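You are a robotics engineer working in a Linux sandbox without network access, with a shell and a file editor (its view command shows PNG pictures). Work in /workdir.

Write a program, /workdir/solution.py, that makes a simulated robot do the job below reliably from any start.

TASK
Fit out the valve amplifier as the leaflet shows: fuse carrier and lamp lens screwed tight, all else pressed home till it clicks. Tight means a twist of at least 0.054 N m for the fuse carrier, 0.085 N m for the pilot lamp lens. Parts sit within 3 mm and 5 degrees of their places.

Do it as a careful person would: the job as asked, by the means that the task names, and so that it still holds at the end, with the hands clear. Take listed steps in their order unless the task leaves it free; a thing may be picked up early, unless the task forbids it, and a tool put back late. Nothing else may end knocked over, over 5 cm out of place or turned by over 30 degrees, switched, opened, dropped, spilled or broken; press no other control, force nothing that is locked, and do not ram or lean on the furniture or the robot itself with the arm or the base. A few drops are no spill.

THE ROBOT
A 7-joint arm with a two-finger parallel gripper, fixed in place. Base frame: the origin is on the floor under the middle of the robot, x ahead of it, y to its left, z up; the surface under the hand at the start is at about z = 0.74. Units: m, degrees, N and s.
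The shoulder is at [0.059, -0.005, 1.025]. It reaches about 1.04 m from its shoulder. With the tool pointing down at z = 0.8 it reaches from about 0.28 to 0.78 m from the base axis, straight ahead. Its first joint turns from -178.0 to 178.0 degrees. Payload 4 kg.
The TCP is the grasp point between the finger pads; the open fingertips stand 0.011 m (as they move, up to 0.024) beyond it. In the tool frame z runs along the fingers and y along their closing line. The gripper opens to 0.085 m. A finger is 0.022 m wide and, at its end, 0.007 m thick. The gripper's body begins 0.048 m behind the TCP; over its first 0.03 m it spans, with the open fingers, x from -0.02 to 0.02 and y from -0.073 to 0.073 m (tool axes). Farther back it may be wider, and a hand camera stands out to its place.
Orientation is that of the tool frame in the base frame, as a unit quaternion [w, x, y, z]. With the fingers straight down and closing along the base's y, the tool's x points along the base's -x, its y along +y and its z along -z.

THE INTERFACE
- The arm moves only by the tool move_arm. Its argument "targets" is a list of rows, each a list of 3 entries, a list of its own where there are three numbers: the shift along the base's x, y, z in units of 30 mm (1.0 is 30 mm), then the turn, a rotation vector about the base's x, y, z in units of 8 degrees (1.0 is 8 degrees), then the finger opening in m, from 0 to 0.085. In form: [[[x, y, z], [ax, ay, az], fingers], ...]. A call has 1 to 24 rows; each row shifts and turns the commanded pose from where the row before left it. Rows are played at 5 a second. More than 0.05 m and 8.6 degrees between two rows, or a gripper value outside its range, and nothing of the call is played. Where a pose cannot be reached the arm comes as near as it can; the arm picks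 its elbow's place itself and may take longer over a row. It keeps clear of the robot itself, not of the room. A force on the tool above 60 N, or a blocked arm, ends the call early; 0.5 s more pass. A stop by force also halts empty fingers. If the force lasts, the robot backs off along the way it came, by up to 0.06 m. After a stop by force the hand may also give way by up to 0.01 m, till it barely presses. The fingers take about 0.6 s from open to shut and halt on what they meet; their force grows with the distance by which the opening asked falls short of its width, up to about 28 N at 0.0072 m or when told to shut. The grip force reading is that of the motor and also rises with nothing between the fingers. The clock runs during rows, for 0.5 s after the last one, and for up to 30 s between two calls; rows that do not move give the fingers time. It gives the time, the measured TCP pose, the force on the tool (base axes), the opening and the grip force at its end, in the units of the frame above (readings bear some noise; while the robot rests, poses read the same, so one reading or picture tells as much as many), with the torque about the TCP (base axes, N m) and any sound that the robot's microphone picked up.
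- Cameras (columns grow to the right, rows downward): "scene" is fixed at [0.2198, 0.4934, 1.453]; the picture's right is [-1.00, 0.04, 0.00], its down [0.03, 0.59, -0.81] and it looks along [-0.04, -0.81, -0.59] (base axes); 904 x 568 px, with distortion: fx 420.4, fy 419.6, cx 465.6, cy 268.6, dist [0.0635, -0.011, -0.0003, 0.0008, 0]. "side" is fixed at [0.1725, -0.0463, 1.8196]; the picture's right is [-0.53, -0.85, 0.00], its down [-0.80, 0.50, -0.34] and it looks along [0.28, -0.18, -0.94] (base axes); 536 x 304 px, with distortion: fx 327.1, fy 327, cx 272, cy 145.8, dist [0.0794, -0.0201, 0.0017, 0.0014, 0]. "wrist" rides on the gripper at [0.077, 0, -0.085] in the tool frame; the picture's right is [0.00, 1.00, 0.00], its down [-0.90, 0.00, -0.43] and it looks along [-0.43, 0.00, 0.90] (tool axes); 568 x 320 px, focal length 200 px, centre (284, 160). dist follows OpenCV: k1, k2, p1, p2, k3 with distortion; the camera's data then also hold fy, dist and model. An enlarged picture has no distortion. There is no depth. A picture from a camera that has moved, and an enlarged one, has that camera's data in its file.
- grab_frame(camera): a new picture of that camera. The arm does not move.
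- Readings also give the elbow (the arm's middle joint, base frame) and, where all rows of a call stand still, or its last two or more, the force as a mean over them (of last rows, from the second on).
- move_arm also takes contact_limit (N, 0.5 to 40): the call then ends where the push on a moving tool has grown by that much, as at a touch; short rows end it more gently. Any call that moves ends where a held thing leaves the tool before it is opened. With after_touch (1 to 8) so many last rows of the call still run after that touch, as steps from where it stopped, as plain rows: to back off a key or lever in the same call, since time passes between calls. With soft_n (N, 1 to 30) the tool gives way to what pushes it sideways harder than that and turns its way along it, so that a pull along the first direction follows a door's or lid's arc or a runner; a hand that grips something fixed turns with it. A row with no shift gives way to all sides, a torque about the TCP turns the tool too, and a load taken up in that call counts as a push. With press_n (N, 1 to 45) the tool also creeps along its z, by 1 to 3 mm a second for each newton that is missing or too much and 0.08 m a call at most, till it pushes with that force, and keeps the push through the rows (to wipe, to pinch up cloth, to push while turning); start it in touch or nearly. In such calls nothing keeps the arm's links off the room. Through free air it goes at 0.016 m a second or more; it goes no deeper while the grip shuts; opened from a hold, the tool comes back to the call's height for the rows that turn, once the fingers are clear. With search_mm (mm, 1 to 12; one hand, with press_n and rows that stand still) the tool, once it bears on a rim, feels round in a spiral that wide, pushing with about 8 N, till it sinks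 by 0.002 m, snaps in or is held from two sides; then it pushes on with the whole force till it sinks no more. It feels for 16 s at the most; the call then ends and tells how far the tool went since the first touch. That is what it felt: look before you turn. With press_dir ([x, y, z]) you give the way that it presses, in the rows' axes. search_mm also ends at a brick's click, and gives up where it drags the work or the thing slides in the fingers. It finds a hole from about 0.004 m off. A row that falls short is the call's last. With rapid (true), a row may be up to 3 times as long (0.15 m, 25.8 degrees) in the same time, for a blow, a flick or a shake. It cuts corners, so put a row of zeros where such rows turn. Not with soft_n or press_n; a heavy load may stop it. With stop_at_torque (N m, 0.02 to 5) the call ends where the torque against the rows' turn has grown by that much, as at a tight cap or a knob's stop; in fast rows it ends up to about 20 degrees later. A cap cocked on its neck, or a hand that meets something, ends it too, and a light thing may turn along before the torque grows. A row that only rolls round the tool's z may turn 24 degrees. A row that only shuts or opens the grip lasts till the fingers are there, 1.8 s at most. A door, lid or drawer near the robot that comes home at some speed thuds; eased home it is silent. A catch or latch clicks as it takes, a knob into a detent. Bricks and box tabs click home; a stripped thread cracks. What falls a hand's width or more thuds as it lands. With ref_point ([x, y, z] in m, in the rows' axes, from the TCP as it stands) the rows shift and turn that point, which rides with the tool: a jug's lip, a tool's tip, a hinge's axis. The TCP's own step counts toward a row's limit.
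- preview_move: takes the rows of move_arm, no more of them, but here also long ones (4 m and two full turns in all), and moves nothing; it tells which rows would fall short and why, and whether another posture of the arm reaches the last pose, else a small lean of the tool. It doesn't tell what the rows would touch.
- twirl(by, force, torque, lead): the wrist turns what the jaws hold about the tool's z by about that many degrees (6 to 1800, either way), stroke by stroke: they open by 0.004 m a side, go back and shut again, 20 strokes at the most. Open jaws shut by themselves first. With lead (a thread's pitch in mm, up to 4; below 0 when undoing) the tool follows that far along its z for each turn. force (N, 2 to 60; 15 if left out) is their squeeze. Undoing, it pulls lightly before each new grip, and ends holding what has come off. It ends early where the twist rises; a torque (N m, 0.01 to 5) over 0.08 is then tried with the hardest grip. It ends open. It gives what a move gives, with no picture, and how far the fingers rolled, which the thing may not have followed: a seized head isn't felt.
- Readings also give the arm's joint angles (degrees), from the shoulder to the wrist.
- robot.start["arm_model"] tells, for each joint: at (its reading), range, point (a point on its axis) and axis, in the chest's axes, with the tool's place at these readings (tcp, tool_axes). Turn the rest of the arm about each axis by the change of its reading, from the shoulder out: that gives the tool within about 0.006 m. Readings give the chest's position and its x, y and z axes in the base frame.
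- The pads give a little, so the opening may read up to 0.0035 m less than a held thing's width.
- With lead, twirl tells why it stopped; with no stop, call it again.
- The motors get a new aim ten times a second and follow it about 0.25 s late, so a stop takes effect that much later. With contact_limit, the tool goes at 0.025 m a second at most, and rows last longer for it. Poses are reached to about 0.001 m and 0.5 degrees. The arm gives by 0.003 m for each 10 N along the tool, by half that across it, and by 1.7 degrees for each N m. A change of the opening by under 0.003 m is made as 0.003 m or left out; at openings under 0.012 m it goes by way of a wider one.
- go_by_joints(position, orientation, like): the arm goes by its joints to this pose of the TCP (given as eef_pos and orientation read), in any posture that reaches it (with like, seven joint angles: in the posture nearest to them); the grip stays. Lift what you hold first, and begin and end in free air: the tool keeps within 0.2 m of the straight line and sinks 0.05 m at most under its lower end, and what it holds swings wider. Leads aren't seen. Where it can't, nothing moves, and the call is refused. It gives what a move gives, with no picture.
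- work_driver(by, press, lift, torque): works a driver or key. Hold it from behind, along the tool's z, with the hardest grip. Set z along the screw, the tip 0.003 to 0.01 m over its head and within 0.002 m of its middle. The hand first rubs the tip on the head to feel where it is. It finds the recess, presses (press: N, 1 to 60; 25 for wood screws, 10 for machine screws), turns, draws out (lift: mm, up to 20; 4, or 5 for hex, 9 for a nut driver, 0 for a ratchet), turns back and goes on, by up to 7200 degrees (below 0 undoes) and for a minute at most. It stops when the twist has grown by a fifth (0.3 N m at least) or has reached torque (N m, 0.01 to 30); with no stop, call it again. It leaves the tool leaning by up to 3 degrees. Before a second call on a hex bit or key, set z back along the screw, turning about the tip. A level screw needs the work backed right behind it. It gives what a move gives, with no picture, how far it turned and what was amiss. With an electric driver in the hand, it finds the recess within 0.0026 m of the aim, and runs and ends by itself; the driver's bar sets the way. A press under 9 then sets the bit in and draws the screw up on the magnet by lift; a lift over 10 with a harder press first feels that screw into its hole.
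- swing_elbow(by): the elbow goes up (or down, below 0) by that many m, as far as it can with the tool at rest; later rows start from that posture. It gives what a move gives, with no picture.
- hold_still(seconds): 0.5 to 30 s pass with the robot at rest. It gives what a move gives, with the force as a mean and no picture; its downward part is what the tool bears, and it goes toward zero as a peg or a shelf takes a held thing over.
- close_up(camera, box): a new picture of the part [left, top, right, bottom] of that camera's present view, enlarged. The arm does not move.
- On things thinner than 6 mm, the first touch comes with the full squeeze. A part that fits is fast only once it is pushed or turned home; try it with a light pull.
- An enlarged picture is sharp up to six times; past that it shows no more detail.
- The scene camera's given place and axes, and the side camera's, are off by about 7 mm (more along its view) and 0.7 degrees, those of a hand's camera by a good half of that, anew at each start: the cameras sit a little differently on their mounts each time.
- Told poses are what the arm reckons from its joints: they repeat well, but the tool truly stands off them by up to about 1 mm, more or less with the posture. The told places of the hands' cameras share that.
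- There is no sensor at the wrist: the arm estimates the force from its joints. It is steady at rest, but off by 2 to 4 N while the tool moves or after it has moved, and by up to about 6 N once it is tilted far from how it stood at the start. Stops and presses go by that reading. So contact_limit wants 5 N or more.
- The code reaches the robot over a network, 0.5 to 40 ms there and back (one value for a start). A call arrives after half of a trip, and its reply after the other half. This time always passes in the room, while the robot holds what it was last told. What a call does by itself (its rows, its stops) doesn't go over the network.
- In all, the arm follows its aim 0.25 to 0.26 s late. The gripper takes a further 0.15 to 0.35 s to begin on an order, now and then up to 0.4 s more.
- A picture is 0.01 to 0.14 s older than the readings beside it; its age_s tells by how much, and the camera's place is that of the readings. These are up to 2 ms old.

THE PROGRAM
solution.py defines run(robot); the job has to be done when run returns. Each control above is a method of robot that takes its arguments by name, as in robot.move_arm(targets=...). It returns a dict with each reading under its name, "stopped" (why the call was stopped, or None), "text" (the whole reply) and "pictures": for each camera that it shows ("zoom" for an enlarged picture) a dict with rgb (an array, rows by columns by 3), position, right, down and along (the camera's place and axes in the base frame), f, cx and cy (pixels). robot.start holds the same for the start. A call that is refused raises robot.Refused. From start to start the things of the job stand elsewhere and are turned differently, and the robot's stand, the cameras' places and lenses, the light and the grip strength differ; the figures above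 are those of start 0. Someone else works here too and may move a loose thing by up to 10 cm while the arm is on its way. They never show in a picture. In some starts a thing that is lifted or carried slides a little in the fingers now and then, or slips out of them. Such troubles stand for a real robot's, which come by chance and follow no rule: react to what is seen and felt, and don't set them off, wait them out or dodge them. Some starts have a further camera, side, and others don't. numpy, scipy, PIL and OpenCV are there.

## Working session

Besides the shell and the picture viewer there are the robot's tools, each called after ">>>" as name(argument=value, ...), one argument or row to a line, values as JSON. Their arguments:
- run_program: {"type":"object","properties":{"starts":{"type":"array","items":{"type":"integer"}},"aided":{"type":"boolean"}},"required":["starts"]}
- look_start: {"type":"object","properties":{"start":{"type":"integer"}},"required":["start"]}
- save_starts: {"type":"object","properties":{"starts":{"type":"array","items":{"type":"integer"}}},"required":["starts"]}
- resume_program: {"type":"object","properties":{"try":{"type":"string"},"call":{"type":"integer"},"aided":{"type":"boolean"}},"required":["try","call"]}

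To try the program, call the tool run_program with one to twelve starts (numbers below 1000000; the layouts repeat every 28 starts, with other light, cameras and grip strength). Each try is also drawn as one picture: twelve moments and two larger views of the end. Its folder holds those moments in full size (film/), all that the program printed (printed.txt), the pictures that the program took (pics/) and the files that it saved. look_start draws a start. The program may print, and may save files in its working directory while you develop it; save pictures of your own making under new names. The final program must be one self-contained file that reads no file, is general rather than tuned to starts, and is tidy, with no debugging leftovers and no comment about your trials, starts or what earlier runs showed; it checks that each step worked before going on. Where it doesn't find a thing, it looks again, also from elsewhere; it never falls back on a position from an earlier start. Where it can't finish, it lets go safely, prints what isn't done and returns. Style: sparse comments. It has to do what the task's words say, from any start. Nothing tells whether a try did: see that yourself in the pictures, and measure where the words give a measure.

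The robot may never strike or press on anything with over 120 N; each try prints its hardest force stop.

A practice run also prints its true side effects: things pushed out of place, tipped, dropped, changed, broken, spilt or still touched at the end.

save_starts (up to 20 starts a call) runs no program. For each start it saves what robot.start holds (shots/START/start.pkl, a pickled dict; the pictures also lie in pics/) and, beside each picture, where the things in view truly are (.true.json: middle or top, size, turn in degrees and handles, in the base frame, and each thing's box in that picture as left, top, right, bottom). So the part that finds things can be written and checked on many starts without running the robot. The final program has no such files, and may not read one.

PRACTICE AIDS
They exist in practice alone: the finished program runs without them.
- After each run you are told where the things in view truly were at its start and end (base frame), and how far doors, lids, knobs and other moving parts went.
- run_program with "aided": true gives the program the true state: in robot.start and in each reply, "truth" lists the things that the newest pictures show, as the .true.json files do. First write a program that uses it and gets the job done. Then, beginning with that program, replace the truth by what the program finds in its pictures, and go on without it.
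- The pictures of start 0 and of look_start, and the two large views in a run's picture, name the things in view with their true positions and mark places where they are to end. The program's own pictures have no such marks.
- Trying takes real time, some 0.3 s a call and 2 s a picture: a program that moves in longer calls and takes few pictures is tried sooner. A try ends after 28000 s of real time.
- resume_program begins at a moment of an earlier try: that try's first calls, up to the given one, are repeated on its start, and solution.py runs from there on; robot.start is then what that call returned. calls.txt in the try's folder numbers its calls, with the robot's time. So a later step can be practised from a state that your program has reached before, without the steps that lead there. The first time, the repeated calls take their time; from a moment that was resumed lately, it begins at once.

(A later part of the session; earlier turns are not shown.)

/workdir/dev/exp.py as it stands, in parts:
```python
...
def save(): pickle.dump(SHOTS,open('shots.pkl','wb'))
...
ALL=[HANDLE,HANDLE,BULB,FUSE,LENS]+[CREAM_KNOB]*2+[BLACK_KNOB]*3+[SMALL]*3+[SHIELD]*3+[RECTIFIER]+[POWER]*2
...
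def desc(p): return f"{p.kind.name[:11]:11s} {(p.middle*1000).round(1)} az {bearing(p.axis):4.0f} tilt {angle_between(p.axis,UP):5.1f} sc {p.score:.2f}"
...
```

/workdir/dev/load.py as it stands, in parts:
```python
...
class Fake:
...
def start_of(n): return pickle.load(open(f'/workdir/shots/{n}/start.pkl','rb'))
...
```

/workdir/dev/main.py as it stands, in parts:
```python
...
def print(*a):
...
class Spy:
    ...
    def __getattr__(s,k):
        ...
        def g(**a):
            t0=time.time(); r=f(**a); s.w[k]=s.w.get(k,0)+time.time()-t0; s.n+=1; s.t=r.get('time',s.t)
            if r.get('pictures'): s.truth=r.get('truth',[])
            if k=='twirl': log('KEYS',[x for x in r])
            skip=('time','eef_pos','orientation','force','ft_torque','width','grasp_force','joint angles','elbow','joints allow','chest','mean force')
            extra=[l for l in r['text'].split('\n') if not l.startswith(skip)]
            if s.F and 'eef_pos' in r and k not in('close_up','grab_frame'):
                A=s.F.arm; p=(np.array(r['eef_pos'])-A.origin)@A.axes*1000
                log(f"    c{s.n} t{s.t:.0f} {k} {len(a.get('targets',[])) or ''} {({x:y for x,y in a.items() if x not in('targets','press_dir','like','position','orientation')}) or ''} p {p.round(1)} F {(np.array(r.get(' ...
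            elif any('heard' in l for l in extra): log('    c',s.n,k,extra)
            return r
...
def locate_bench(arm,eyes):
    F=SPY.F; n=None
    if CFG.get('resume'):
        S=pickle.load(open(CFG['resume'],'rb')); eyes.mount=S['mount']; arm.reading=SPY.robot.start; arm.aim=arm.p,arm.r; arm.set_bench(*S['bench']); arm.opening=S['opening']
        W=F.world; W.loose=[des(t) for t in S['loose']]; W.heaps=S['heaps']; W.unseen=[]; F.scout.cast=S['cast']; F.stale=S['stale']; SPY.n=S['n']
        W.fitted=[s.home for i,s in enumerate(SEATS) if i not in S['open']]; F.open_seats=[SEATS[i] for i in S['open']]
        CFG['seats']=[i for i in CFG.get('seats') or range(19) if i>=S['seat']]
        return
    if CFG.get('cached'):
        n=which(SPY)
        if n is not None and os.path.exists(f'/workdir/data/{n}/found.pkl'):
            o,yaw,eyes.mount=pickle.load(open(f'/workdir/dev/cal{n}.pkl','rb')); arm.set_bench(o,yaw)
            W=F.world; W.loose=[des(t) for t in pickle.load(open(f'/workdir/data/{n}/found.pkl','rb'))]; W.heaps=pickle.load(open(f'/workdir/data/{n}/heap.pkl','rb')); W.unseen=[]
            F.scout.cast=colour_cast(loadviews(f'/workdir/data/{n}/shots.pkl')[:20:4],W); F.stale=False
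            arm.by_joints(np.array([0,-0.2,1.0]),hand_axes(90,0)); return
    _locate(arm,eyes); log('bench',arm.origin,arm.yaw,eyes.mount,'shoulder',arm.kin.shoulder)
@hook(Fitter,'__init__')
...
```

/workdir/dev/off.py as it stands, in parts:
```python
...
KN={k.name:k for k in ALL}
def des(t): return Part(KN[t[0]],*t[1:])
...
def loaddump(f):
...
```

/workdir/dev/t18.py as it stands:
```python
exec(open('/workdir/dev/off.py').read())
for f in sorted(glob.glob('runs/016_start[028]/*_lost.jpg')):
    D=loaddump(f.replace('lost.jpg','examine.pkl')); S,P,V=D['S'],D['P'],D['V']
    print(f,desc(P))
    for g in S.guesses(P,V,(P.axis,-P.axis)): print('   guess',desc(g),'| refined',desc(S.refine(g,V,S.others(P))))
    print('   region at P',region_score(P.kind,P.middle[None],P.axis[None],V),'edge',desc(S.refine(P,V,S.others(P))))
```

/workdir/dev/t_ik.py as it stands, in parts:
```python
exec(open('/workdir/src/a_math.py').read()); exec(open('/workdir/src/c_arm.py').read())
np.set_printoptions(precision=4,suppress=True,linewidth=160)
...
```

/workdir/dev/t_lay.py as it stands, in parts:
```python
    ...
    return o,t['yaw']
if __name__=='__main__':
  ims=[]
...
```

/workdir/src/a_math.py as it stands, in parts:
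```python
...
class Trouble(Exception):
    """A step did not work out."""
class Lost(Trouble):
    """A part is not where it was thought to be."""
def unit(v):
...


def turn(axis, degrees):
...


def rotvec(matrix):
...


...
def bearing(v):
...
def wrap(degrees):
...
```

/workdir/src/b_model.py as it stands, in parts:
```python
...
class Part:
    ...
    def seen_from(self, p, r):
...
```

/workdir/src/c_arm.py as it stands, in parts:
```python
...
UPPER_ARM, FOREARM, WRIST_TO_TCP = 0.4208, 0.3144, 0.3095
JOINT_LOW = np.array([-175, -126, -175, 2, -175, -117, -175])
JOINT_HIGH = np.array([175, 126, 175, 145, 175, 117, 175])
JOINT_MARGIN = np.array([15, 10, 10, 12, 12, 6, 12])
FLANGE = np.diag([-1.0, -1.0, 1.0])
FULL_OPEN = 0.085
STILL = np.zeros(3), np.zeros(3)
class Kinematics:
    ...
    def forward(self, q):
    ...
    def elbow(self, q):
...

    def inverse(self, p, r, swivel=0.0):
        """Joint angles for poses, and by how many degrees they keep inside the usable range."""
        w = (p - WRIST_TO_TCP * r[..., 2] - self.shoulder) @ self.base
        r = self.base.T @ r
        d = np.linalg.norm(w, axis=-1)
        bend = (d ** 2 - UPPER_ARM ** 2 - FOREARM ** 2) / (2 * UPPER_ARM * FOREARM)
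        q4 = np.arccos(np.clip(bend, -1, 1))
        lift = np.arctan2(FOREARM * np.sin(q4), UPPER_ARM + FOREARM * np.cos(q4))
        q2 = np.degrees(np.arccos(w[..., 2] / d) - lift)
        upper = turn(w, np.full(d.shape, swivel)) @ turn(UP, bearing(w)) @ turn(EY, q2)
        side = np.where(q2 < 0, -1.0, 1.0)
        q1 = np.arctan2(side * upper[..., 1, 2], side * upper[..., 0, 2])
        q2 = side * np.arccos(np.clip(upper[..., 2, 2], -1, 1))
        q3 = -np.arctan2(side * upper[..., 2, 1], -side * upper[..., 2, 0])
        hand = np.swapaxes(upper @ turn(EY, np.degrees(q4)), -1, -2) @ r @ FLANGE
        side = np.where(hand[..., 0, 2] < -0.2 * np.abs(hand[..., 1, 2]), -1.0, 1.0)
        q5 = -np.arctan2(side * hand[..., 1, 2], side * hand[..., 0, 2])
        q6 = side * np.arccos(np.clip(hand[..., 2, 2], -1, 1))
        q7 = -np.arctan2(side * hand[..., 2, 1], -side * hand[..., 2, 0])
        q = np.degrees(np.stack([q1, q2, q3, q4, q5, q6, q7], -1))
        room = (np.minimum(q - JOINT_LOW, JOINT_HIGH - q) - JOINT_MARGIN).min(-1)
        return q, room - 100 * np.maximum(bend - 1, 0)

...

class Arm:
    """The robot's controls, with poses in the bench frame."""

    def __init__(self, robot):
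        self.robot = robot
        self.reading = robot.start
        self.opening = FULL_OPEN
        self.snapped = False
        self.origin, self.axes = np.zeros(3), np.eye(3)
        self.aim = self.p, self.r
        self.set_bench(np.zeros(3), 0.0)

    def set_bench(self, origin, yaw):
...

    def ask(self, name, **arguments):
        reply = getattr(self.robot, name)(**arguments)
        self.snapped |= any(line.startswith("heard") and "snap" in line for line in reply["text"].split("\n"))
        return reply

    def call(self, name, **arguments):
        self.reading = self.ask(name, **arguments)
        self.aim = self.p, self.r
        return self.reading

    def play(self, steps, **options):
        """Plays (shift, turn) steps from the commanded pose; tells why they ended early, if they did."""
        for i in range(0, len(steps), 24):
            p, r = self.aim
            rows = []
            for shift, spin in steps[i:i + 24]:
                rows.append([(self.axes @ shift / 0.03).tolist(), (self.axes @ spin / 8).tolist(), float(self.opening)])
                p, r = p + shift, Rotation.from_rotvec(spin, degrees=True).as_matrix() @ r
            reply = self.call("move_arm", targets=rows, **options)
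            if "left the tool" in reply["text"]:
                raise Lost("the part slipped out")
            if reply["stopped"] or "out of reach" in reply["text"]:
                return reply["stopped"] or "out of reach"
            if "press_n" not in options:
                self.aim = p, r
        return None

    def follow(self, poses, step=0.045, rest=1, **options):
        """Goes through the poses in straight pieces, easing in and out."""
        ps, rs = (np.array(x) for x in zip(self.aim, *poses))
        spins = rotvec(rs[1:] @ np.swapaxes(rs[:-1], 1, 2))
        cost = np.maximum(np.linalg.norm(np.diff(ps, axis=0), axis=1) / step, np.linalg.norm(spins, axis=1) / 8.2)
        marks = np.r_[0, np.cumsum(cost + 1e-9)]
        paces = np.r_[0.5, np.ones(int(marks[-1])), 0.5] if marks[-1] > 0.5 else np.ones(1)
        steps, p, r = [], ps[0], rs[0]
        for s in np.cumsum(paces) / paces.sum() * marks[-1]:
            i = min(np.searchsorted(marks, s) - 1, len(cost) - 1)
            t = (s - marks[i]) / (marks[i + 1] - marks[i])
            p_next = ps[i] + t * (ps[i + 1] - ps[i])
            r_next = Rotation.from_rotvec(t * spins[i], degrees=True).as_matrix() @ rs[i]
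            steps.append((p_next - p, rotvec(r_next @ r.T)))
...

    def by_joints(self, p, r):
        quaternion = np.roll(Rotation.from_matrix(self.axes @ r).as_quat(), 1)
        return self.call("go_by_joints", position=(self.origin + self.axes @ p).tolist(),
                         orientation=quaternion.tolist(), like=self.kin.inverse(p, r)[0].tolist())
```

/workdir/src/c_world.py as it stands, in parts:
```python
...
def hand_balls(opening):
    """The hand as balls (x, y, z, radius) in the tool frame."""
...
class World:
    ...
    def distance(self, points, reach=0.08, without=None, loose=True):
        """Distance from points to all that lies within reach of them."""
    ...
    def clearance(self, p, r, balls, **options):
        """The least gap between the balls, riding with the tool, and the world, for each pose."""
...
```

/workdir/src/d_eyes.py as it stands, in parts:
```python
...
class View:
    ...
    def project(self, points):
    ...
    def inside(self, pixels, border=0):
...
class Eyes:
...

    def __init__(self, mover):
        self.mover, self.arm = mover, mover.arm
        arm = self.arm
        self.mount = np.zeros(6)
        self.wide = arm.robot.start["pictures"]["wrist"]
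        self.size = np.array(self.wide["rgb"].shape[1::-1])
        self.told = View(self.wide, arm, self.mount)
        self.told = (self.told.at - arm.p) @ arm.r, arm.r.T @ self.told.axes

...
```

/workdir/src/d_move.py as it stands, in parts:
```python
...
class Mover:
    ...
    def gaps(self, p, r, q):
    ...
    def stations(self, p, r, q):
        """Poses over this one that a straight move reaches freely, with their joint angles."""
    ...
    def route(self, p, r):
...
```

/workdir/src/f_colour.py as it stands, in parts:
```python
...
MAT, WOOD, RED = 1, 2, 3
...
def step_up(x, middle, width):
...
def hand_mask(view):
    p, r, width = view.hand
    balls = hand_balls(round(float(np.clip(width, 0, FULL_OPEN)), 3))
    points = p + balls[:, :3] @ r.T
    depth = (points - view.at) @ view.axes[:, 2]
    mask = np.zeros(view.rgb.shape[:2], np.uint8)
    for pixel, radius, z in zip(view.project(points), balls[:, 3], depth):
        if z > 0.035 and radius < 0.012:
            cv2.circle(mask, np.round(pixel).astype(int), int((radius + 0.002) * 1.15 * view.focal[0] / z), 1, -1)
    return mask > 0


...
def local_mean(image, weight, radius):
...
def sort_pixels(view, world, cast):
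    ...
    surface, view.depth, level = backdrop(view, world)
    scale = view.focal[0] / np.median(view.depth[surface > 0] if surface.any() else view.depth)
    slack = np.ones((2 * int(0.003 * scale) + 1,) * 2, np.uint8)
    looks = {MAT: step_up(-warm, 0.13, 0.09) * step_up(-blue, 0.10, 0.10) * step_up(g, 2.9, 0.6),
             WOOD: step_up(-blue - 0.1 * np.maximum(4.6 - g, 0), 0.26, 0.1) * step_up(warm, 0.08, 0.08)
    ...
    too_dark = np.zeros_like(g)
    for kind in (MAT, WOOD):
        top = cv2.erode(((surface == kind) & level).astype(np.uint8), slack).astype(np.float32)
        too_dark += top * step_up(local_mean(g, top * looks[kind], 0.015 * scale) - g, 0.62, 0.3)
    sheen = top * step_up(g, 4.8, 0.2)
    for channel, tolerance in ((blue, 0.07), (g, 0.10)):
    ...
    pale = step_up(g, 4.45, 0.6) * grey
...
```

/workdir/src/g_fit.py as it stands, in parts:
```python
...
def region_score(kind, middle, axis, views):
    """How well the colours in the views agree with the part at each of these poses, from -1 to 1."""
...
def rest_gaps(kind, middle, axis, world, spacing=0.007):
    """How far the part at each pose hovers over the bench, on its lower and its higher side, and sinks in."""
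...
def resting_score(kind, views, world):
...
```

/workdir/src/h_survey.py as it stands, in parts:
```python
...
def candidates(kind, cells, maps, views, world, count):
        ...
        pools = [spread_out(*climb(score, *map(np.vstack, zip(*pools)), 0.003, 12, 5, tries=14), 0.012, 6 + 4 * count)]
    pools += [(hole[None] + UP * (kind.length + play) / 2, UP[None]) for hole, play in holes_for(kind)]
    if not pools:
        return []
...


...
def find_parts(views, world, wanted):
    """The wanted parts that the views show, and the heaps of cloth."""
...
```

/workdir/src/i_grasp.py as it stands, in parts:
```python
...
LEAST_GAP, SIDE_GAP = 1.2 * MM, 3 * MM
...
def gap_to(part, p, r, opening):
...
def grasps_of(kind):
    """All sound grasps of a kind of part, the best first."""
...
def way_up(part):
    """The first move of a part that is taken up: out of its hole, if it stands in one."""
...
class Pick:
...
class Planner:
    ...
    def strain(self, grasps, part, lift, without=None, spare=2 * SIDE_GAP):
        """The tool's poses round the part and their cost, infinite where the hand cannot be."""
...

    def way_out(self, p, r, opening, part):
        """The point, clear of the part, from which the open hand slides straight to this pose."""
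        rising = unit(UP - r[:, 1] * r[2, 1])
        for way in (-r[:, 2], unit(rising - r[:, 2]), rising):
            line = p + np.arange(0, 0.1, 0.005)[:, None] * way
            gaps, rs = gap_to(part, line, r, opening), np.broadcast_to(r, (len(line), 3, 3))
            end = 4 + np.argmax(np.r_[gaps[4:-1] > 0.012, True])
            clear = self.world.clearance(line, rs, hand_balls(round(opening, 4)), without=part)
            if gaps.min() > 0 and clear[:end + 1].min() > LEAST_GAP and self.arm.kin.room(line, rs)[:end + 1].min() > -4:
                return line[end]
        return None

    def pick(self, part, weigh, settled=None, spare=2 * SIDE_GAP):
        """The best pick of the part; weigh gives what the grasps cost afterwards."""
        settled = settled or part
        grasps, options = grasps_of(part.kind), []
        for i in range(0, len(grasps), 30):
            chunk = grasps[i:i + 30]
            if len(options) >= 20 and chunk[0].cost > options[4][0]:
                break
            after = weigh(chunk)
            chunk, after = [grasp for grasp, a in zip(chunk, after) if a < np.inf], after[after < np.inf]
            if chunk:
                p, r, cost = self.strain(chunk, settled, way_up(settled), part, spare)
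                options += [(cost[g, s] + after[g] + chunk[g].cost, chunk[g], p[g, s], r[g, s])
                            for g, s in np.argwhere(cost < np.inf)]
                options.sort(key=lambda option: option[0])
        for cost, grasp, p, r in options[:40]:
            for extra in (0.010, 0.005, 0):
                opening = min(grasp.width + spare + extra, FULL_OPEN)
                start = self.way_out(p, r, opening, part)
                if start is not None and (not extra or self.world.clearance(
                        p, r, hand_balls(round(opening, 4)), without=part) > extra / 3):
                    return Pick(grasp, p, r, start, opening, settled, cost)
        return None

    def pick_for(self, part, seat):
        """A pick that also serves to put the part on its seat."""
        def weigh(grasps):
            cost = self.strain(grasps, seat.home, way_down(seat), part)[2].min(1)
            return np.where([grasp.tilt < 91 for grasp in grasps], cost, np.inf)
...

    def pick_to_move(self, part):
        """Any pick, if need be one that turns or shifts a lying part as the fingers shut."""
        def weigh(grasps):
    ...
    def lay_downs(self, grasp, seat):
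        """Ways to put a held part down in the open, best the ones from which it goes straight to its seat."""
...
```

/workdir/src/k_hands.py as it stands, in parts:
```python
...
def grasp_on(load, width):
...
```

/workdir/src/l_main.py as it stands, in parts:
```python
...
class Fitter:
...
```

```bash
cd /workdir && cat > dev/t19.py <<'E'
exec(open('/workdir/dev/off.py').read())
def put(arm,p,r,q,w):
    arm.reading=dict(arm.reading,eef_pos=(arm.origin+arm.axes@p).tolist(),orientation=np.roll(Rotation.from_matrix(arm.axes@r).as_quat(),1).tolist(),width=w); arm.reading['joint angles']=list(q); arm.aim=p,r
def state(run,i,n):
    S=pickle.load(open(f'runs/{run}/state{i}.pkl','rb')); F=Fitter(Fake(start_of(n))); F.eyes.mount=S['mount']; F.arm.set_bench(*S['bench'])
    W=F.world; W.loose=[des(t) for t in S['loose']]; W.heaps=S['heaps']; W.unseen=[]; W.fitted=[s.home for i,s in enumerate(SEATS) if i not in S['open']]
    return F
if __name__=='__main__':
    F=state('016_start6',2,6); A,M,W,P=F.arm,F.mover,F.world,F.planner; print('shoulder',A.kin.shoulder)
    q=np.array([-72,60,8,51,8,94,31.]); put(A,*A.kin.forward(q),q,0.029)
    fuse=[p for p in W.loose if p.kind is FUSE][0]; k=P.pick_for(fuse,SEATS[1]); print(k.start,A.kin.inverse(k.start,k.r),k.r[:,2])
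    print('rises',[(round(a,2),b) for a,b,c in M.stations(A.p,A.r,A.q)]); print('drops',[(round(a,2),b,c.round()) for a,b,c in M.stations(k.start,k.r,A.kin.inverse(k.start,k.r)[0])])
    for lift in (0.01,0.03,0.06,0.1): print(A.kin.inverse(k.start+lift*UP,k.r),M.gaps(k.start+lift*UP,k.r,A.kin.inverse(k.start+lift*UP,k.r)[0]))
    F=state('016_start6',16,6); A,M,W,P=F.arm,F.mover,F.world,F.planner
    v=[p for p in W.loose if p.kind is POWER][0]; k=P.pick_to_move(v); W.loose.remove(v); M.load=v.seen_from(k.p,k.r); p=k.p+0.008*UP; put(A,p,k.r,A.kin.inverse(p,k.r)[0],0.029)
    print('rises',[(round(a,2),b) for a,b,c in M.stations(A.p,A.r,A.q)])
    for lift in (0,0.01,0.02,0.03,0.06,0.1): print(A.kin.inverse(p+lift*UP,k.r),M.gaps(p+lift*UP,k.r,A.kin.inverse(p+lift*UP,k.r)[0]))
    print(len(P.lay_downs(k.grasp,SEATS[16])))
E
python3 dev/t19.py
```

```text
shoulder [ 0.0714 -0.6652  1.0242]
[ 0.4028 -0.3463  0.7743] (array([-126.9852,   60.3767,   -0.    ,  126.0769,   77.8658,  -63.1356,    7.152 ]), np.float64(6.923074915238402)) [ 0.0134  0.8825 -0.4701]
rises [(0.0, array([ 0.3993, -0.2452,  0.8529])), (np.float64(0.03), array([ 0.3993, -0.2452,  0.8829])), (np.float64(0.06), array([ 0.3993, -0.2452,  0.9129])), (np.float64(0.1), array([ 0.3993, -0.2452,  0.9529])), (np.float64(0.16), array([ 0.367 , -0.2865,  1.0029])), (np.float64(0.27), array([ 0.2959, -0.3776,  1.0629]))]
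drops [(0.0, array([ 0.4028, -0.3463,  0.7743]), array([-127.,   60.,   -0.,  126.,   78.,  -63.,    7.]))]
(array([-126.9852,   58.6951,   -0.    ,  126.6114,   78.4374,  -62.9001,    5.8922]), np.float64(6.388587375986248)) 0.01980126191675663
(array([-126.9852,   55.2903,   -0.    ,  127.5277, -100.2993,   62.4281, -176.8584]), np.float64(-13.85841182675)) 0.029999997466802597
(array([-126.9852,   50.104 ,   -0.    ,  128.5074,  -98.0988,   61.7552,  178.4424]), np.float64(-15.442401820720875)) 0.029999997466802597
(array([-126.9852,   43.1359,   -0.    ,  129.0498,  -94.6125,   61.0428,  171.1675]), np.float64(-8.167474468849804)) 0.029999997466802597
rises [(0.0, array([-0.2344,  0.0682,  0.7954])), (np.float64(0.03), array([-0.2344,  0.0682,  0.8254])), (np.float64(0.06), array([-0.2344,  0.0682,  0.8554])), (np.float64(0.1), array([-0.2344,  0.0682,  0.8954]))]
(array([-25.0925,  71.8959,  -0.    ,  29.9988,  -8.1019,  62.0778,  26.9262]), np.float64(15.998825501081157)) 0.006309136748313904
(array([-25.0925,  71.3565,  -0.    ,  29.3784,  -8.0178,  63.2262,  26.7431]), np.float64(15.378356716099741)) 0.006309136748313904
(array([-25.0925,  70.863 ,  -0.    ,  28.6555,  -7.9349,  64.4308,  26.5551]), np.float64(14.655535257833066)) 0.006309136748313904
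(array([-25.0925,  70.4187,  -0.    ,  27.823 ,  -7.8533,  65.6955,  26.3617]), np.float64(13.822981588016813)) 0.007110888604074717
(array([-25.0925,  69.4328,  -0.    ,  24.5561,  -7.6196,  69.9097,  25.7435]), np.float64(10.55610480757711)) 0.024482613429427147
(array([-25.0925,  69.3243,  -0.    ,  17.5061,  -7.3425,  77.0074,  24.7719]), np.float64(3.5061414340563886)) 0.029999997466802597
36
```

```bash
cd /workdir && cat >> dev/t19.py <<'E'
    for c,t,p2,r2 in P.lay_downs(grasp_on(M.load,A.width),SEATS[16])[:8]:
        q=A.kin.inverse(p2,r2); print(round(c,1),desc(t),q[0].round(),q[1].round(),[round(a,2) for a,b,c in M.stations(p2+0.015*UP,r2,q[0])],M.route(p2+0.015*UP,r2) is not None)
    q=np.array([-30, 72, -20, 32, 12, 60, 21.]); put(A,p,k.r,q,0.029); print('rises',[(round(a,2),b,c.round()) for a,b,c in M.stations(A.p,A.r,A.q)])
    for c,t,p2,r2 in P.lay_downs(grasp_on(M.load,A.width),SEATS[16])[:3]: print(M.route(p2+0.015*UP,r2) is not None)
E
python3 dev/t19.py | tail -13
```

```text
36
3.1 power valve [-300.  -260.   755.9] az  -90 tilt  90.0 sc 0.00 [ -5.  61.  -0.  59.  -8.  79. 142.] 21.0 [0.0, np.float64(0.03), np.float64(0.06), np.float64(0.1), np.float64(0.15), np.float64(0.21)] True
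3.6 power valve [-300.  -260.   755.9] az -120 tilt  90.0 sc 0.00 [ -9.  58.  -0.  66. -16.  71. 120.] 40.0 [0.0, np.float64(0.03), np.float64(0.06), np.float64(0.1), np.float64(0.15), np.float64(0.21)] True
3.9 power valve [-300.  -260.   755.9] az -150 tilt  90.0 sc 0.00 [-12.  54.  -0.  77. -24.  57. 100.] 54.0 [0.0, np.float64(0.03), np.float64(0.06), np.float64(0.1), np.float64(0.15), np.float64(0.21)] True
4.0 power valve [ 300.  -230.   755.9] az  150 tilt  90.0 sc 0.00 [-82.  50.  -0.  88. -23.  55. 111.] 45.0 [0.0, np.float64(0.03), np.float64(0.06), np.float64(0.1), np.float64(0.15), np.float64(0.21)] True
4.0 power valve [-150.  -230.   755.9] az -150 tilt  90.0 sc 0.00 [-27.  50.  -0.  87. -22.  56. 115.] 46.0 [0.0, np.float64(0.03), np.float64(0.06), np.float64(0.1), np.float64(0.15), np.float64(0.21)] True
4.1 power valve [ 300.  -230.   755.9] az  120 tilt  90.0 sc 0.00 [-84.  46.  -0.  98. -34.  41.  94.] 35.0 [0.0, np.float64(0.03), np.float64(0.06), np.float64(0.1), np.float64(0.15), np.float64(0.21)] True
4.2 power valve [-150.  -230.   755.9] az -120 tilt  90.0 sc 0.00 [-23.  53.  -0.  79. -12.  66. 134.] 29.0 [0.0, np.float64(0.03), np.float64(0.06), np.float64(0.1), np.float64(0.15), np.float64(0.21)] True
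4.2 power valve [-150.  -230.   755.9] az   30 tilt  90.0 sc 0.00 [  -7.   43.   -0.  105.   40.   34. -133.] 28.0 [0.0, np.float64(0.03), np.float64(0.06), np.float64(0.1), np.float64(0.15), np.float64(0.21)] True
rises [(0.0, array([-0.2344,  0.0682,  0.7954]), array([-30.,  72., -20.,  32.,  12.,  60.,  21.])), (np.float64(0.03), array([-0.2344,  0.0682,  0.8254]), array([-30.,  71., -20.,  30.,  12.,  64.,  20.])), (np.float64(0.06), array([-0.2344,  0.0682,  0.8554]), array([-30.,  70., -20.,  27.,  12.,  68.,  20.])), (np.float64(0.1), array([-0.2344,  0.0682,  0.8954]), array([-30.,  69., -20.,  20.,  13.,  75.,  19.]))]
True
True
True
```

```bash
cd /workdir && python3 - <<'E'
import re
def sub(f,a,b,c=1):
    s=open(f).read(); assert s.count(a)>=1,(f,a); open(f,'w').write(s.replace(a,b) if c==0 else s.replace(a,b,c))
f='src/c_arm.py'; s=open(f).read()
i=s.index('    def inverse(self'); j=s.index('class Arm:')
s=s[:i]+'''    def inverse(self, p, r, roll=0.0):
        """Joint angles for poses, the fifth near roll, and by how many degrees they keep inside their range."""
        w = (p - WRIST_TO_TCP * r[..., 2] - self.shoulder) @ self.base
        d = np.linalg.norm(w, axis=-1)
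        bend = (d ** 2 - UPPER_ARM ** 2 - FOREARM ** 2) / (2 * UPPER_ARM * FOREARM)
        q4 = np.arccos(np.clip(bend, -1, 1))
        q2 = np.arccos(w[..., 2] / d) - np.arctan2(FOREARM * np.sin(q4), UPPER_ARM + FOREARM * np.cos(q4))
        forearm = self.base @ turn(UP, bearing(w)) @ turn(EY, np.degrees(q2 + q4))
        hand = np.swapaxes(forearm, -1, -2) @ r @ FLANGE
        side = np.where(np.abs(wrap(bearing(hand[..., 2]) + roll)) > 101, -1.0, 1.0)
        q5 = -np.arctan2(side * hand[..., 1, 2], side * hand[..., 0, 2])
        q6 = side * np.arccos(np.clip(hand[..., 2, 2], -1, 1))
        q7 = -np.arctan2(side * hand[..., 2, 1], -side * hand[..., 2, 0])
        q = np.degrees(np.stack([np.radians(bearing(w)), q2, 0 * q2, q4, q5, q6, q7], -1))
        room = (np.minimum(q - JOINT_LOW, JOINT_HIGH - q) - JOINT_MARGIN).min(-1)
        return q, room - 100 * np.maximum(bend - 1, 0)

    def room_beside(self, p, r, q):
        """The room at poses close to those of q; none if the wrist would have to swing round."""
        near, room = self.inverse(p, r)
        return np.where(np.abs(near - q).max(-1) < 60, room, -90)


'''+s[j:]
i=s.index('    def ask(self'); j=s.index('    def by_joints(')
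s=s[:i]+'''    def ask(self, name, **arguments):
        try:
            reply = getattr(self.robot, name)(**arguments)
        except self.robot.Refused as refusal:
            raise Trouble(f"{name} was refused: {refusal}") from refusal
        self.snapped |= any(line.startswith("heard") and "snap" in line for line in reply["text"].split("\\n"))
        return reply

    def call(self, name, **arguments):
        self.reading = self.ask(name, **arguments)
        self.sync()
        return self.reading

    def sync(self):
        """Takes the measured pose for the commanded one, as it is in free air."""
        self.aim = self.p, self.r

    def play(self, steps, **options):
        """Plays (shift, turn) steps from the commanded pose; tells why they ended early, if they did."""
        for i in range(0, len(steps), 24):
            (p, r), width = self.aim, self.width
            rows = []
            for shift, spin in steps[i:i + 24]:
                rows.append([(self.axes @ shift / 0.03).tolist(), (self.axes @ spin / 8).tolist(), float(self.opening)])
                p, r = p + shift, Rotation.from_rotvec(spin, degrees=True).as_matrix() @ r
            reply = self.call("move_arm", targets=rows, **options)
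            if not self.opening and self.width < 0.004 < width:
                raise Lost("the fingers are empty")
            if reply["stopped"] or "out of reach" in reply["text"]:
                return reply["stopped"] or "out of reach"
            if "press_n" not in options:
                self.aim = p, r
        return None

    def follow(self, legs, rest=1, **options):
        """Plays legs of poses and a step length one after the other, easing in and out of each."""
        steps, (p, r) = [], self.aim
        for poses, step in legs:
            ps, rs = (np.array(x) for x in zip((p, r), *poses))
            spins = rotvec(rs[1:] @ np.swapaxes(rs[:-1], 1, 2))
            cost = np.maximum(np.linalg.norm(np.diff(ps, axis=0), axis=1) / step, np.linalg.norm(spins, axis=1) / 8.2)
            marks = np.r_[0, np.cumsum(cost + 1e-9)]
            paces = np.r_[0.5, np.ones(int(marks[-1])), 0.5] if marks[-1] > 0.5 else np.ones(1)
            for s in np.cumsum(paces) / paces.sum() * marks[-1]:
                i = min(np.searchsorted(marks, s) - 1, len(cost) - 1)
                t = (s - marks[i]) / (marks[i + 1] - marks[i])
                p_next = ps[i] + t * (ps[i + 1] - ps[i])
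                r_next = Rotation.from_rotvec(t * spins[i], degrees=True).as_matrix() @ rs[i]
                steps.append((p_next - p, rotvec(r_next @ r.T)))
                p, r = p_next, r_next
        return self.play(steps + [STILL] * rest, **options)

    def line(self, p, r=None, step=0.01, **options):
        return self.follow([([(p, self.aim[1] if r is None else r)], step)], **options)

    def fingers(self, opening):
        self.opening = min(opening, FULL_OPEN)
        self.play([STILL])

'''+s[j:]
open(f,'w').write(s)
E
cat > src/d_move.py <<'E'
# ---------------------------------------------------------------- getting about

BERTH, LEAST_GAP = 0.022, 1.2 * MM


def body_balls(opening, load=None):
    hand = hand_balls(round(float(np.clip(opening, 0, FULL_OPEN)), 3))
    if load is None:
        return hand
    skin = load.skin(0.008)
    return np.vstack([hand, np.c_[skin, np.zeros(len(skin))]])


class Mover:
    """Takes the hand and its load from pose to pose, clear of the world."""

    def __init__(self, arm, world):
        self.arm, self.world = arm, world
        self.load = None

    @property
    def balls(self):
        return body_balls(self.arm.width, self.load)

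    def gaps(self, p, r, q, balls, without=None):
        forearm = np.linspace(p - WRIST_TO_TCP * r[..., 2], self.arm.kin.elbow(q), 6, axis=-2)
        return np.minimum(self.world.clearance(p, r, balls, without=without),
                          self.world.distance(forearm).min(-1) - 0.05)

    def stations(self, p, r, q, balls, without=None):
        """Places in the open that a straight move from this pose reaches, as (cost, place, joint angles)."""
        inward = unit((self.arm.kin.shoulder - p) * [1, 1, 0])
        lifts = np.arange(0, 0.211, 0.0075)
        rs = np.broadcast_to(r, (len(lifts), 3, 3))
        best = {}
        for extra, way in enumerate((UP, UP + 0.35 * inward, UP - r[:, 2], UP + 0.8 * inward, UP - 0.5 * inward)):
            line = p + lifts[:, None] * unit(way)
            qs, room = self.arm.kin.inverse(line, rs, q[4])
            gaps = self.gaps(line, rs, qs, balls, without)
            narrowest = np.minimum.accumulate(gaps)
            jumps = np.r_[0, np.maximum.accumulate(np.abs(np.diff(qs, axis=0)).max(1))]
            free = ((gaps >= BERTH) & (narrowest >= min(gaps[0] - 0.3 * MM, LEAST_GAP)) & (jumps < 20)
                    & (np.minimum.accumulate(room) >= min(room[0] - 1, 0)))
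            costs = lifts + 0.004 * extra + 20 * (min(gaps[0], BERTH) - np.minimum(narrowest, BERTH))
            for i in (0, 4, 8, 13, 20, 28):
                if free[i] and costs[i] < best.get(i, [np.inf])[0]:
                    best[i] = costs[i], line[i], q + qs[i] - qs[0]
            if len(best) == 6:
                break
        return list(best.values())

    def sweep(self, corners):
        qs = np.vstack([np.linspace(a, b, int(np.abs(b - a).max() / 2.5) + 3) for a, b in itertools.pairwise(corners)])
        return (*self.arm.kin.forward(qs), qs)

    def detours(self, start, goal):
        """Joint angles to pass on the way: none at first, then ever higher ones."""
        kin = self.arm.kin
        turned, between = kin.forward((start[2] + goal[2]) / 2)[1], (start[1] + goal[1]) / 2
        arches = [kin.inverse(between + arch * UP, turned, (start[2][4] + goal[2][4]) / 2) for arch in (0.08, 0.2)]
        aloft = np.array([0, 15, 0, 80, 0, 80, 0]) + (start[2] + goal[2]) / 2 * [1, 0, 0, 0, 0, 0, 1]
        return [[], *([q] if room > 0 else None for q, room in arches), [aloft]]

    def route(self, p, r):
        arm, balls = self.arm, self.balls
        rises = self.stations(arm.p, arm.r, arm.q, balls)
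        drops = self.stations(p, r, arm.kin.inverse(p, r)[0], balls)
        pairs = sorted(itertools.product(rises, drops), key=lambda pair: pair[0][0] + pair[1][0])
        for ways in zip(*(self.detours(*pair) for pair in pairs)):
            for ((_, p0, q0), (_, p1, q1)), way in zip(pairs, ways):
                if way is None:
                    continue
                ps, rs, qs = self.sweep([q0, *way, q1])
                if all(self.gaps(ps[::n], rs[::n], qs[::n], balls).min() >= BERTH - 0.003 for n in (4, 1)):
                    ps += np.linspace(p0 - ps[0], p1 - ps[-1], len(ps))
                    return [([(p0, arm.r)], 0.03), ([*zip(ps[1:-1], rs[1:-1]), (p1, r)], 0.045), ([(p, r)], 0.03)]
        return None

    def travel(self, p, r, rest=1):
        """Goes to the pose; False if there is no free way."""
        arm = self.arm
        for _ in range(3):
            if abs(arm.q[2]) > 20:
                arm.call("swing_elbow", by=0.15)
            arm.sync()
            legs = self.route(p, r)
            if legs is None:
                return False
            ended = arm.follow(legs, rest=rest)
            if ended and ended != "out of reach":
                raise Trouble("the arm was held up: " + ended)
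            arm.sync()
            if np.linalg.norm(arm.p - p) < 0.003 and np.linalg.norm(rotvec(arm.r @ r.T)) < 2:
                return True
        return False


E
grep -n "kin.room\|mover.gaps\|settle_elbow\|LEAST_GAP, SIDE" src/*.py; grep -ho "swing_elbow.*" runs/01[56]*/log.txt | wc -l; grep -h "move_arm" runs/01[4-6]*/log.txt | grep "out of reach" | cut -c1-250 | head
```

```text
src/d_eyes.py:98:        for i in order[mover.gaps(p[order], r[order], q[order]) > BERTH + 5 * MM][:8]:
src/e_calib.py:140:        if arm.kin.room(*pose) < -4 or not eyes.mover.travel(*pose, rest=3):
src/i_grasp.py:4:LEAST_GAP, SIDE_GAP = 1.2 * MM, 3 * MM
src/i_grasp.py:113:            room = np.minimum(room, self.arm.kin.room(p[some] + lift, r[some]))
src/i_grasp.py:134:            if gaps.min() > 0 and clear[:end + 1].min() > LEAST_GAP and self.arm.kin.room(line, rs)[:end + 1].min() > -4:
349
```

```bash
cd /workdir && cat > dev/ed.py <<'E'
def sub(f,a,b,c=1):
    f='/workdir/src/'+f if '/' not in f else f
    s=open(f).read(); assert s.count(a)>=1,(f,a); open(f,'w').write(s.replace(a,b) if c==0 else s.replace(a,b,c))
def between(f,a,b,new):
    f='/workdir/src/'+f if '/' not in f else f
    s=open(f).read(); i=s.index(a); j=s.index(b,i) if b else len(s); open(f,'w').write(s[:i]+new+s[j:])
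E
python3 - <<'E'
exec(open('/workdir/dev/ed.py').read())
sub('c_arm.py','''            (p, r), width = self.aim, self.width
''','''            p, r = self.aim
''')
sub('c_arm.py','''            if not self.opening and self.width < 0.004 < width:
                raise Lost("the fingers are empty")
''','''            if self.load is not None and self.width < 0.004:
                kind, self.load = self.load.kind, None
                raise Lost(f"the {kind.name} slipped out")
''')
sub('c_arm.py','''        self.snapped = False
''','''        self.snapped = False
        self.load = None  # the held part, in the tool frame
''')
sub('d_move.py','''        self.load = None

''','''
''')
sub('d_move.py','body_balls(self.arm.width, self.load)','body_balls(self.arm.width, self.arm.load)')
sub('d_eyes.py','mover.gaps(p[order], r[order], q[order])','mover.gaps(p[order], r[order], q[order], mover.balls)')
sub('e_calib.py','arm.kin.room(*pose) < -4','arm.kin.inverse(*pose)[1] < -4')
sub('i_grasp.py','LEAST_GAP, SIDE_GAP = 1.2 * MM, 3 * MM','SIDE_GAP = 3 * MM')
sub('i_grasp.py','self.arm.kin.room(p[some] + lift, r[some]))','self.arm.kin.room_beside(p[some] + lift, r[some], q))')
sub('i_grasp.py','''    def __init__(self, arm, world):
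        self.arm, self.world = arm, world
''','''    def __init__(self, mover):
        self.mover, self.arm, self.world = mover, mover.arm, mover.world
        self.failed = []
''')
between('i_grasp.py','    def way_out(','    def pick_for(','''    def way_out(self, p, r, opening, part):
        """The point, clear of the part, from which the open hand slides straight to this pose."""
        rising, q = unit(UP - r[:, 1] * r[2, 1]), self.arm.kin.inverse(p, r)[0]
        for way in (-r[:, 2], unit(rising - r[:, 2]), rising):
            line = p + np.arange(0, 0.1, 0.005)[:, None] * way
            gaps = gap_to(part, line, r, opening)
            line = line[:5 + np.argmax(np.r_[gaps[4:-1] > 0.012, True])]
            rs, balls = np.broadcast_to(r, (len(line), 3, 3)), body_balls(opening)
            if (gaps.min() > 0 and self.world.clearance(line, rs, balls, without=part).min() > LEAST_GAP
                    and self.arm.kin.room_beside(line, rs, q).min() > -4
                    and self.mover.stations(line[-1], r, q, balls)):
                return line[-1]
        return None

    def pick(self, part, weigh, settled=None, spare=2 * SIDE_GAP):
        """The best pick of the part; weigh gives what the grasps cost afterwards."""
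        settled = settled or part
        grasps, options = grasps_of(part.kind), []
        for i in range(0, len(grasps), 30):
            chunk = grasps[i:i + 30]
            if len(options) >= 20 and chunk[0].cost > options[4][0]:
                break
            after = weigh(chunk)
            chunk, after = [grasp for grasp, a in zip(chunk, after) if a < np.inf], after[after < np.inf]
            if chunk:
                p, r, cost = self.strain(chunk, settled, way_up(settled), part, spare)
                for other in self.failed:
                    cost += 3 * ((np.linalg.norm(p - other.p, axis=-1) < 0.015)
                                 & (np.linalg.norm(r - other.r, axis=(-1, -2)) < 0.6))
                options += [(cost[g, s] + after[g] + chunk[g].cost, chunk[g], p[g, s], r[g, s])
                            for g, s in np.argwhere(cost < np.inf)]
                options.sort(key=lambda option: option[0])
        for cost, grasp, p, r in options[:40]:
            loaded = body_balls(grasp.width, settled.seen_from(p, r))
            if not self.mover.stations(p + way_up(settled), r, self.arm.kin.inverse(p, r)[0], loaded, part):
                continue
            for extra in (0.010, 0.005, 0):
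                opening = min(grasp.width + spare + extra, FULL_OPEN)
                if not extra or self.world.clearance(p, r, body_balls(opening), without=part) > extra / 3:
                    start = self.way_out(p, r, opening, part)
                    if start is not None:
                        return Pick(grasp, p, r, start, opening, settled, cost)
        return None

''')
sub('f_colour.py','''    for kind in (MAT, WOOD):
        top = cv2.erode(((surface == kind) & level).astype(np.uint8), slack).astype(np.float32)
        too_dark += top * step_up(local_mean(g, top * looks[kind], 0.015 * scale) - g, 0.62, 0.3)
''','''    for kind, darkest_shadow in ((RED, 0.8), (MAT, 0.62), (WOOD, 0.62)):
        top = cv2.erode(((surface == kind) & level).astype(np.uint8), slack).astype(np.float32)
        too_dark += top * step_up(local_mean(g, top * looks[kind], 0.015 * scale) - g, darkest_shadow, 0.3)
''')
sub('f_colour.py','balls = hand_balls(round(float(np.clip(width, 0, FULL_OPEN)), 3))','balls = body_balls(width)')
E
python3 dev/t18.py; cat > dev/t20.py <<'E'
exec(open('/workdir/dev/off.py').read())
for f in sys.argv[1:]:
    D=loaddump(f); W=D['S'].world; W.fitted=[des(t) for t in D['fitted']]
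    found,heaps=find_parts(D['V'],W,[KN[k] for k in D['wanted']]); print(f,len(found),len(D['wanted']))
    for p in sorted(found,key=lambda p:ALL.index(p.kind)):
        if p.kind in (FUSE,BLACK_KNOB) or len(sys.argv)==2: print('  ',desc(p))
E
python3 dev/t20.py runs/016_start0/011_survey.pkl runs/016_start8/011_survey.pkl
```

```text
runs/016_start0/010_lost.jpg fuse carrie [122.7  67.5 805.6] az -121 tilt   0.7 sc 0.35
   guess fuse carrie [121.3  67.3 803.3] az  -96 tilt   3.0 sc 0.66 | refined fuse carrie [122.1  65.5 805.5] az  173 tilt   0.0 sc 0.35
   guess fuse carrie [123.9  63.9 818.1] az  136 tilt 166.0 sc 0.09 | refined fuse carrie [123.3  64.1 816.4] az  118 tilt 160.5 sc 0.11
   region at P [0.5243] edge fuse carrie [122.1  65.5 805.5] az  177 tilt   0.0 sc 0.36
runs/016_start2/012_lost.jpg fuse carrie [121.2  67.3 809.5] az -100 tilt   0.8 sc 0.26
   guess fuse carrie [120.5  67.1 804. ] az  -52 tilt   4.7 sc 0.68 | refined fuse carrie [121.4  66.2 805. ] az   -4 tilt   0.0 sc 0.34
   guess fuse carrie [121.5  66.9 822.6] az -132 tilt 177.1 sc 0.32 | refined fuse carrie [121.4  66.2 832.5] az -140 tilt 180.0 sc 0.21
   region at P [0.3476] edge fuse carrie [121.4  66.2 805. ] az  -11 tilt   0.0 sc 0.34
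runs/016_start8/010_lost.jpg fuse carrie [121.   66.1 808.1] az  -65 tilt   0.3 sc 0.27
   guess fuse carrie [120.7  67.  803.4] az  -12 tilt   4.9 sc 0.67 | refined fuse carrie [121.5  66.  806. ] az  -32 tilt   0.0 sc 0.37
   guess fuse carrie [121.4  66.3 821.6] az   10 tilt 179.0 sc 0.26 | refined fuse carrie [121.5  66.  825.2] az   -8 tilt 180.0 sc 0.16
   region at P [0.4564] edge fuse carrie [121.5  66.1 805.9] az  -20 tilt   0.0 sc 0.37
runs/016_start0/011_survey.pkl 18 18
   fuse carrie [122.4  66.3 826.9] az -141 tilt 179.2 sc 0.46
   black knob  [ 389.8 -194.3  750. ] az   -1 tilt   4.4 sc 0.54
   black knob  [ 455.1 -159.9  749.2] az -144 tilt   1.6 sc 0.53
   black knob  [ 147.7 -181.3  749.9] az  166 tilt   4.7 sc 0.53
runs/016_start8/011_survey.pkl 18 18
   fuse carrie [121.3  64.8 826.9] az   51 tilt 176.0 sc 0.43
   black knob  [ 322.8 -169.   754.5] az -103 tilt  45.8 sc 0.65
   black knob  [ 239.2 -191.9  749.4] az   83 tilt   0.7 sc 0.62
   black knob  [ 231.9 -106.2  763.3] az  150 tilt   1.4 sc 0.59
```

```bash
cd /workdir && python3 - <<'E'
exec(open('/workdir/dev/ed.py').read())
sub('h_survey.py','''    pools += [(hole[None] + UP * (kind.length + play) / 2, UP[None]) for hole, play in holes_for(kind)]
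''','''    pools += [(hole[None] + UP * (kind.length / 2 + rise), UP[None])
              for hole, play in holes_for(kind) for rise in np.arange(0, play + MM, 0.006)]
''')
E
python3 dev/t20.py runs/016_start0/011_survey.pkl runs/016_start2/013_survey.pkl | grep -v knob; python3 -c "
from PIL import Image
im=Image.open('/workdir/start0/pics/000_scene.png'); print(im.size)"; ls start0/pics tmp | head -40
```

```text
runs/016_start0/011_survey.pkl 18 18
   fuse carrie [122.1  65.9 827. ] az   91 tilt 178.9 sc 0.46
runs/016_start2/013_survey.pkl 18 18
   fuse carrie [124.6  66.1 827.1] az  179 tilt 173.0 sc 0.33
(904, 568)
start0/pics:
000_scene.json
000_scene.png
000_side.json
000_side.png
000_wrist.json
000_wrist.png

tmp:
a.png
a.txt
b.txt
cal0.pkl
he0.npy
m.png
ortho.png
src_v1
w.png
```

```bash
cd /workdir && cat > dev/t21.py <<'E'
exec(open('/workdir/dev/off.py').read())
D=loaddump('runs/016_start0/011_survey.pkl'); W=D['S'].world; W.fitted=[des(t) for t in D['fitted']]; V=D['V']
sc=resting_score(FUSE,V,W)
for m,a in (([122,66,805],UP),([122,66,827],-UP)):
    m=np.array([m])*MM; print(sc(m,a[None]),region_score(FUSE,m,a[None],V),rest_gaps(FUSE,m,a[None],W))
    print([round(float(region_score(FUSE,m,a[None],[v])[0]),2) for v in V])
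vs=[v for v in V if v.inside(v.project(m[0]),20)]
T=[]
for v in vs:
    u,w=v.project(np.array([.122,.066,.82])).astype(int); c=lambda im: cv2.resize(np.pad(im,((60,60),(60,60),(0,0)))[w+20:w+100,u+20:u+100],(200,200),interpolation=cv2.INTER_NEAREST)
    T.append(np.vstack([c(v.rgb),c((v.maps[...,:3]*255).astype(np.uint8))]))
Image.fromarray(np.hstack(T)).save('tmp/a.png')
E
python3 dev/t21.py
```

```text
[0.3477] [0.3477] (array([0.], dtype=float32), array([0.], dtype=float32), array([0.], dtype=float32))
[0.0, 0.03, 0.23, 0.22, 0.0, 0.0, 0.0, 0.0, 0.0, 0.23, 0.0, 0.0, 0.0, 0.0, 0.0, 0.0, 0.0, 0.0, 0.0, 0.33]
[0.4458] [0.4458] (array([0.], dtype=float32), array([0.], dtype=float32), array([0.0003], dtype=float32))
[0.0, 0.0, 0.31, 0.3, 0.0, 0.0, 0.0, 0.0, 0.0, 0.29, 0.0, 0.0, 0.0, 0.0, 0.0, 0.0, 0.0, 0.0, 0.0, 0.23]
```

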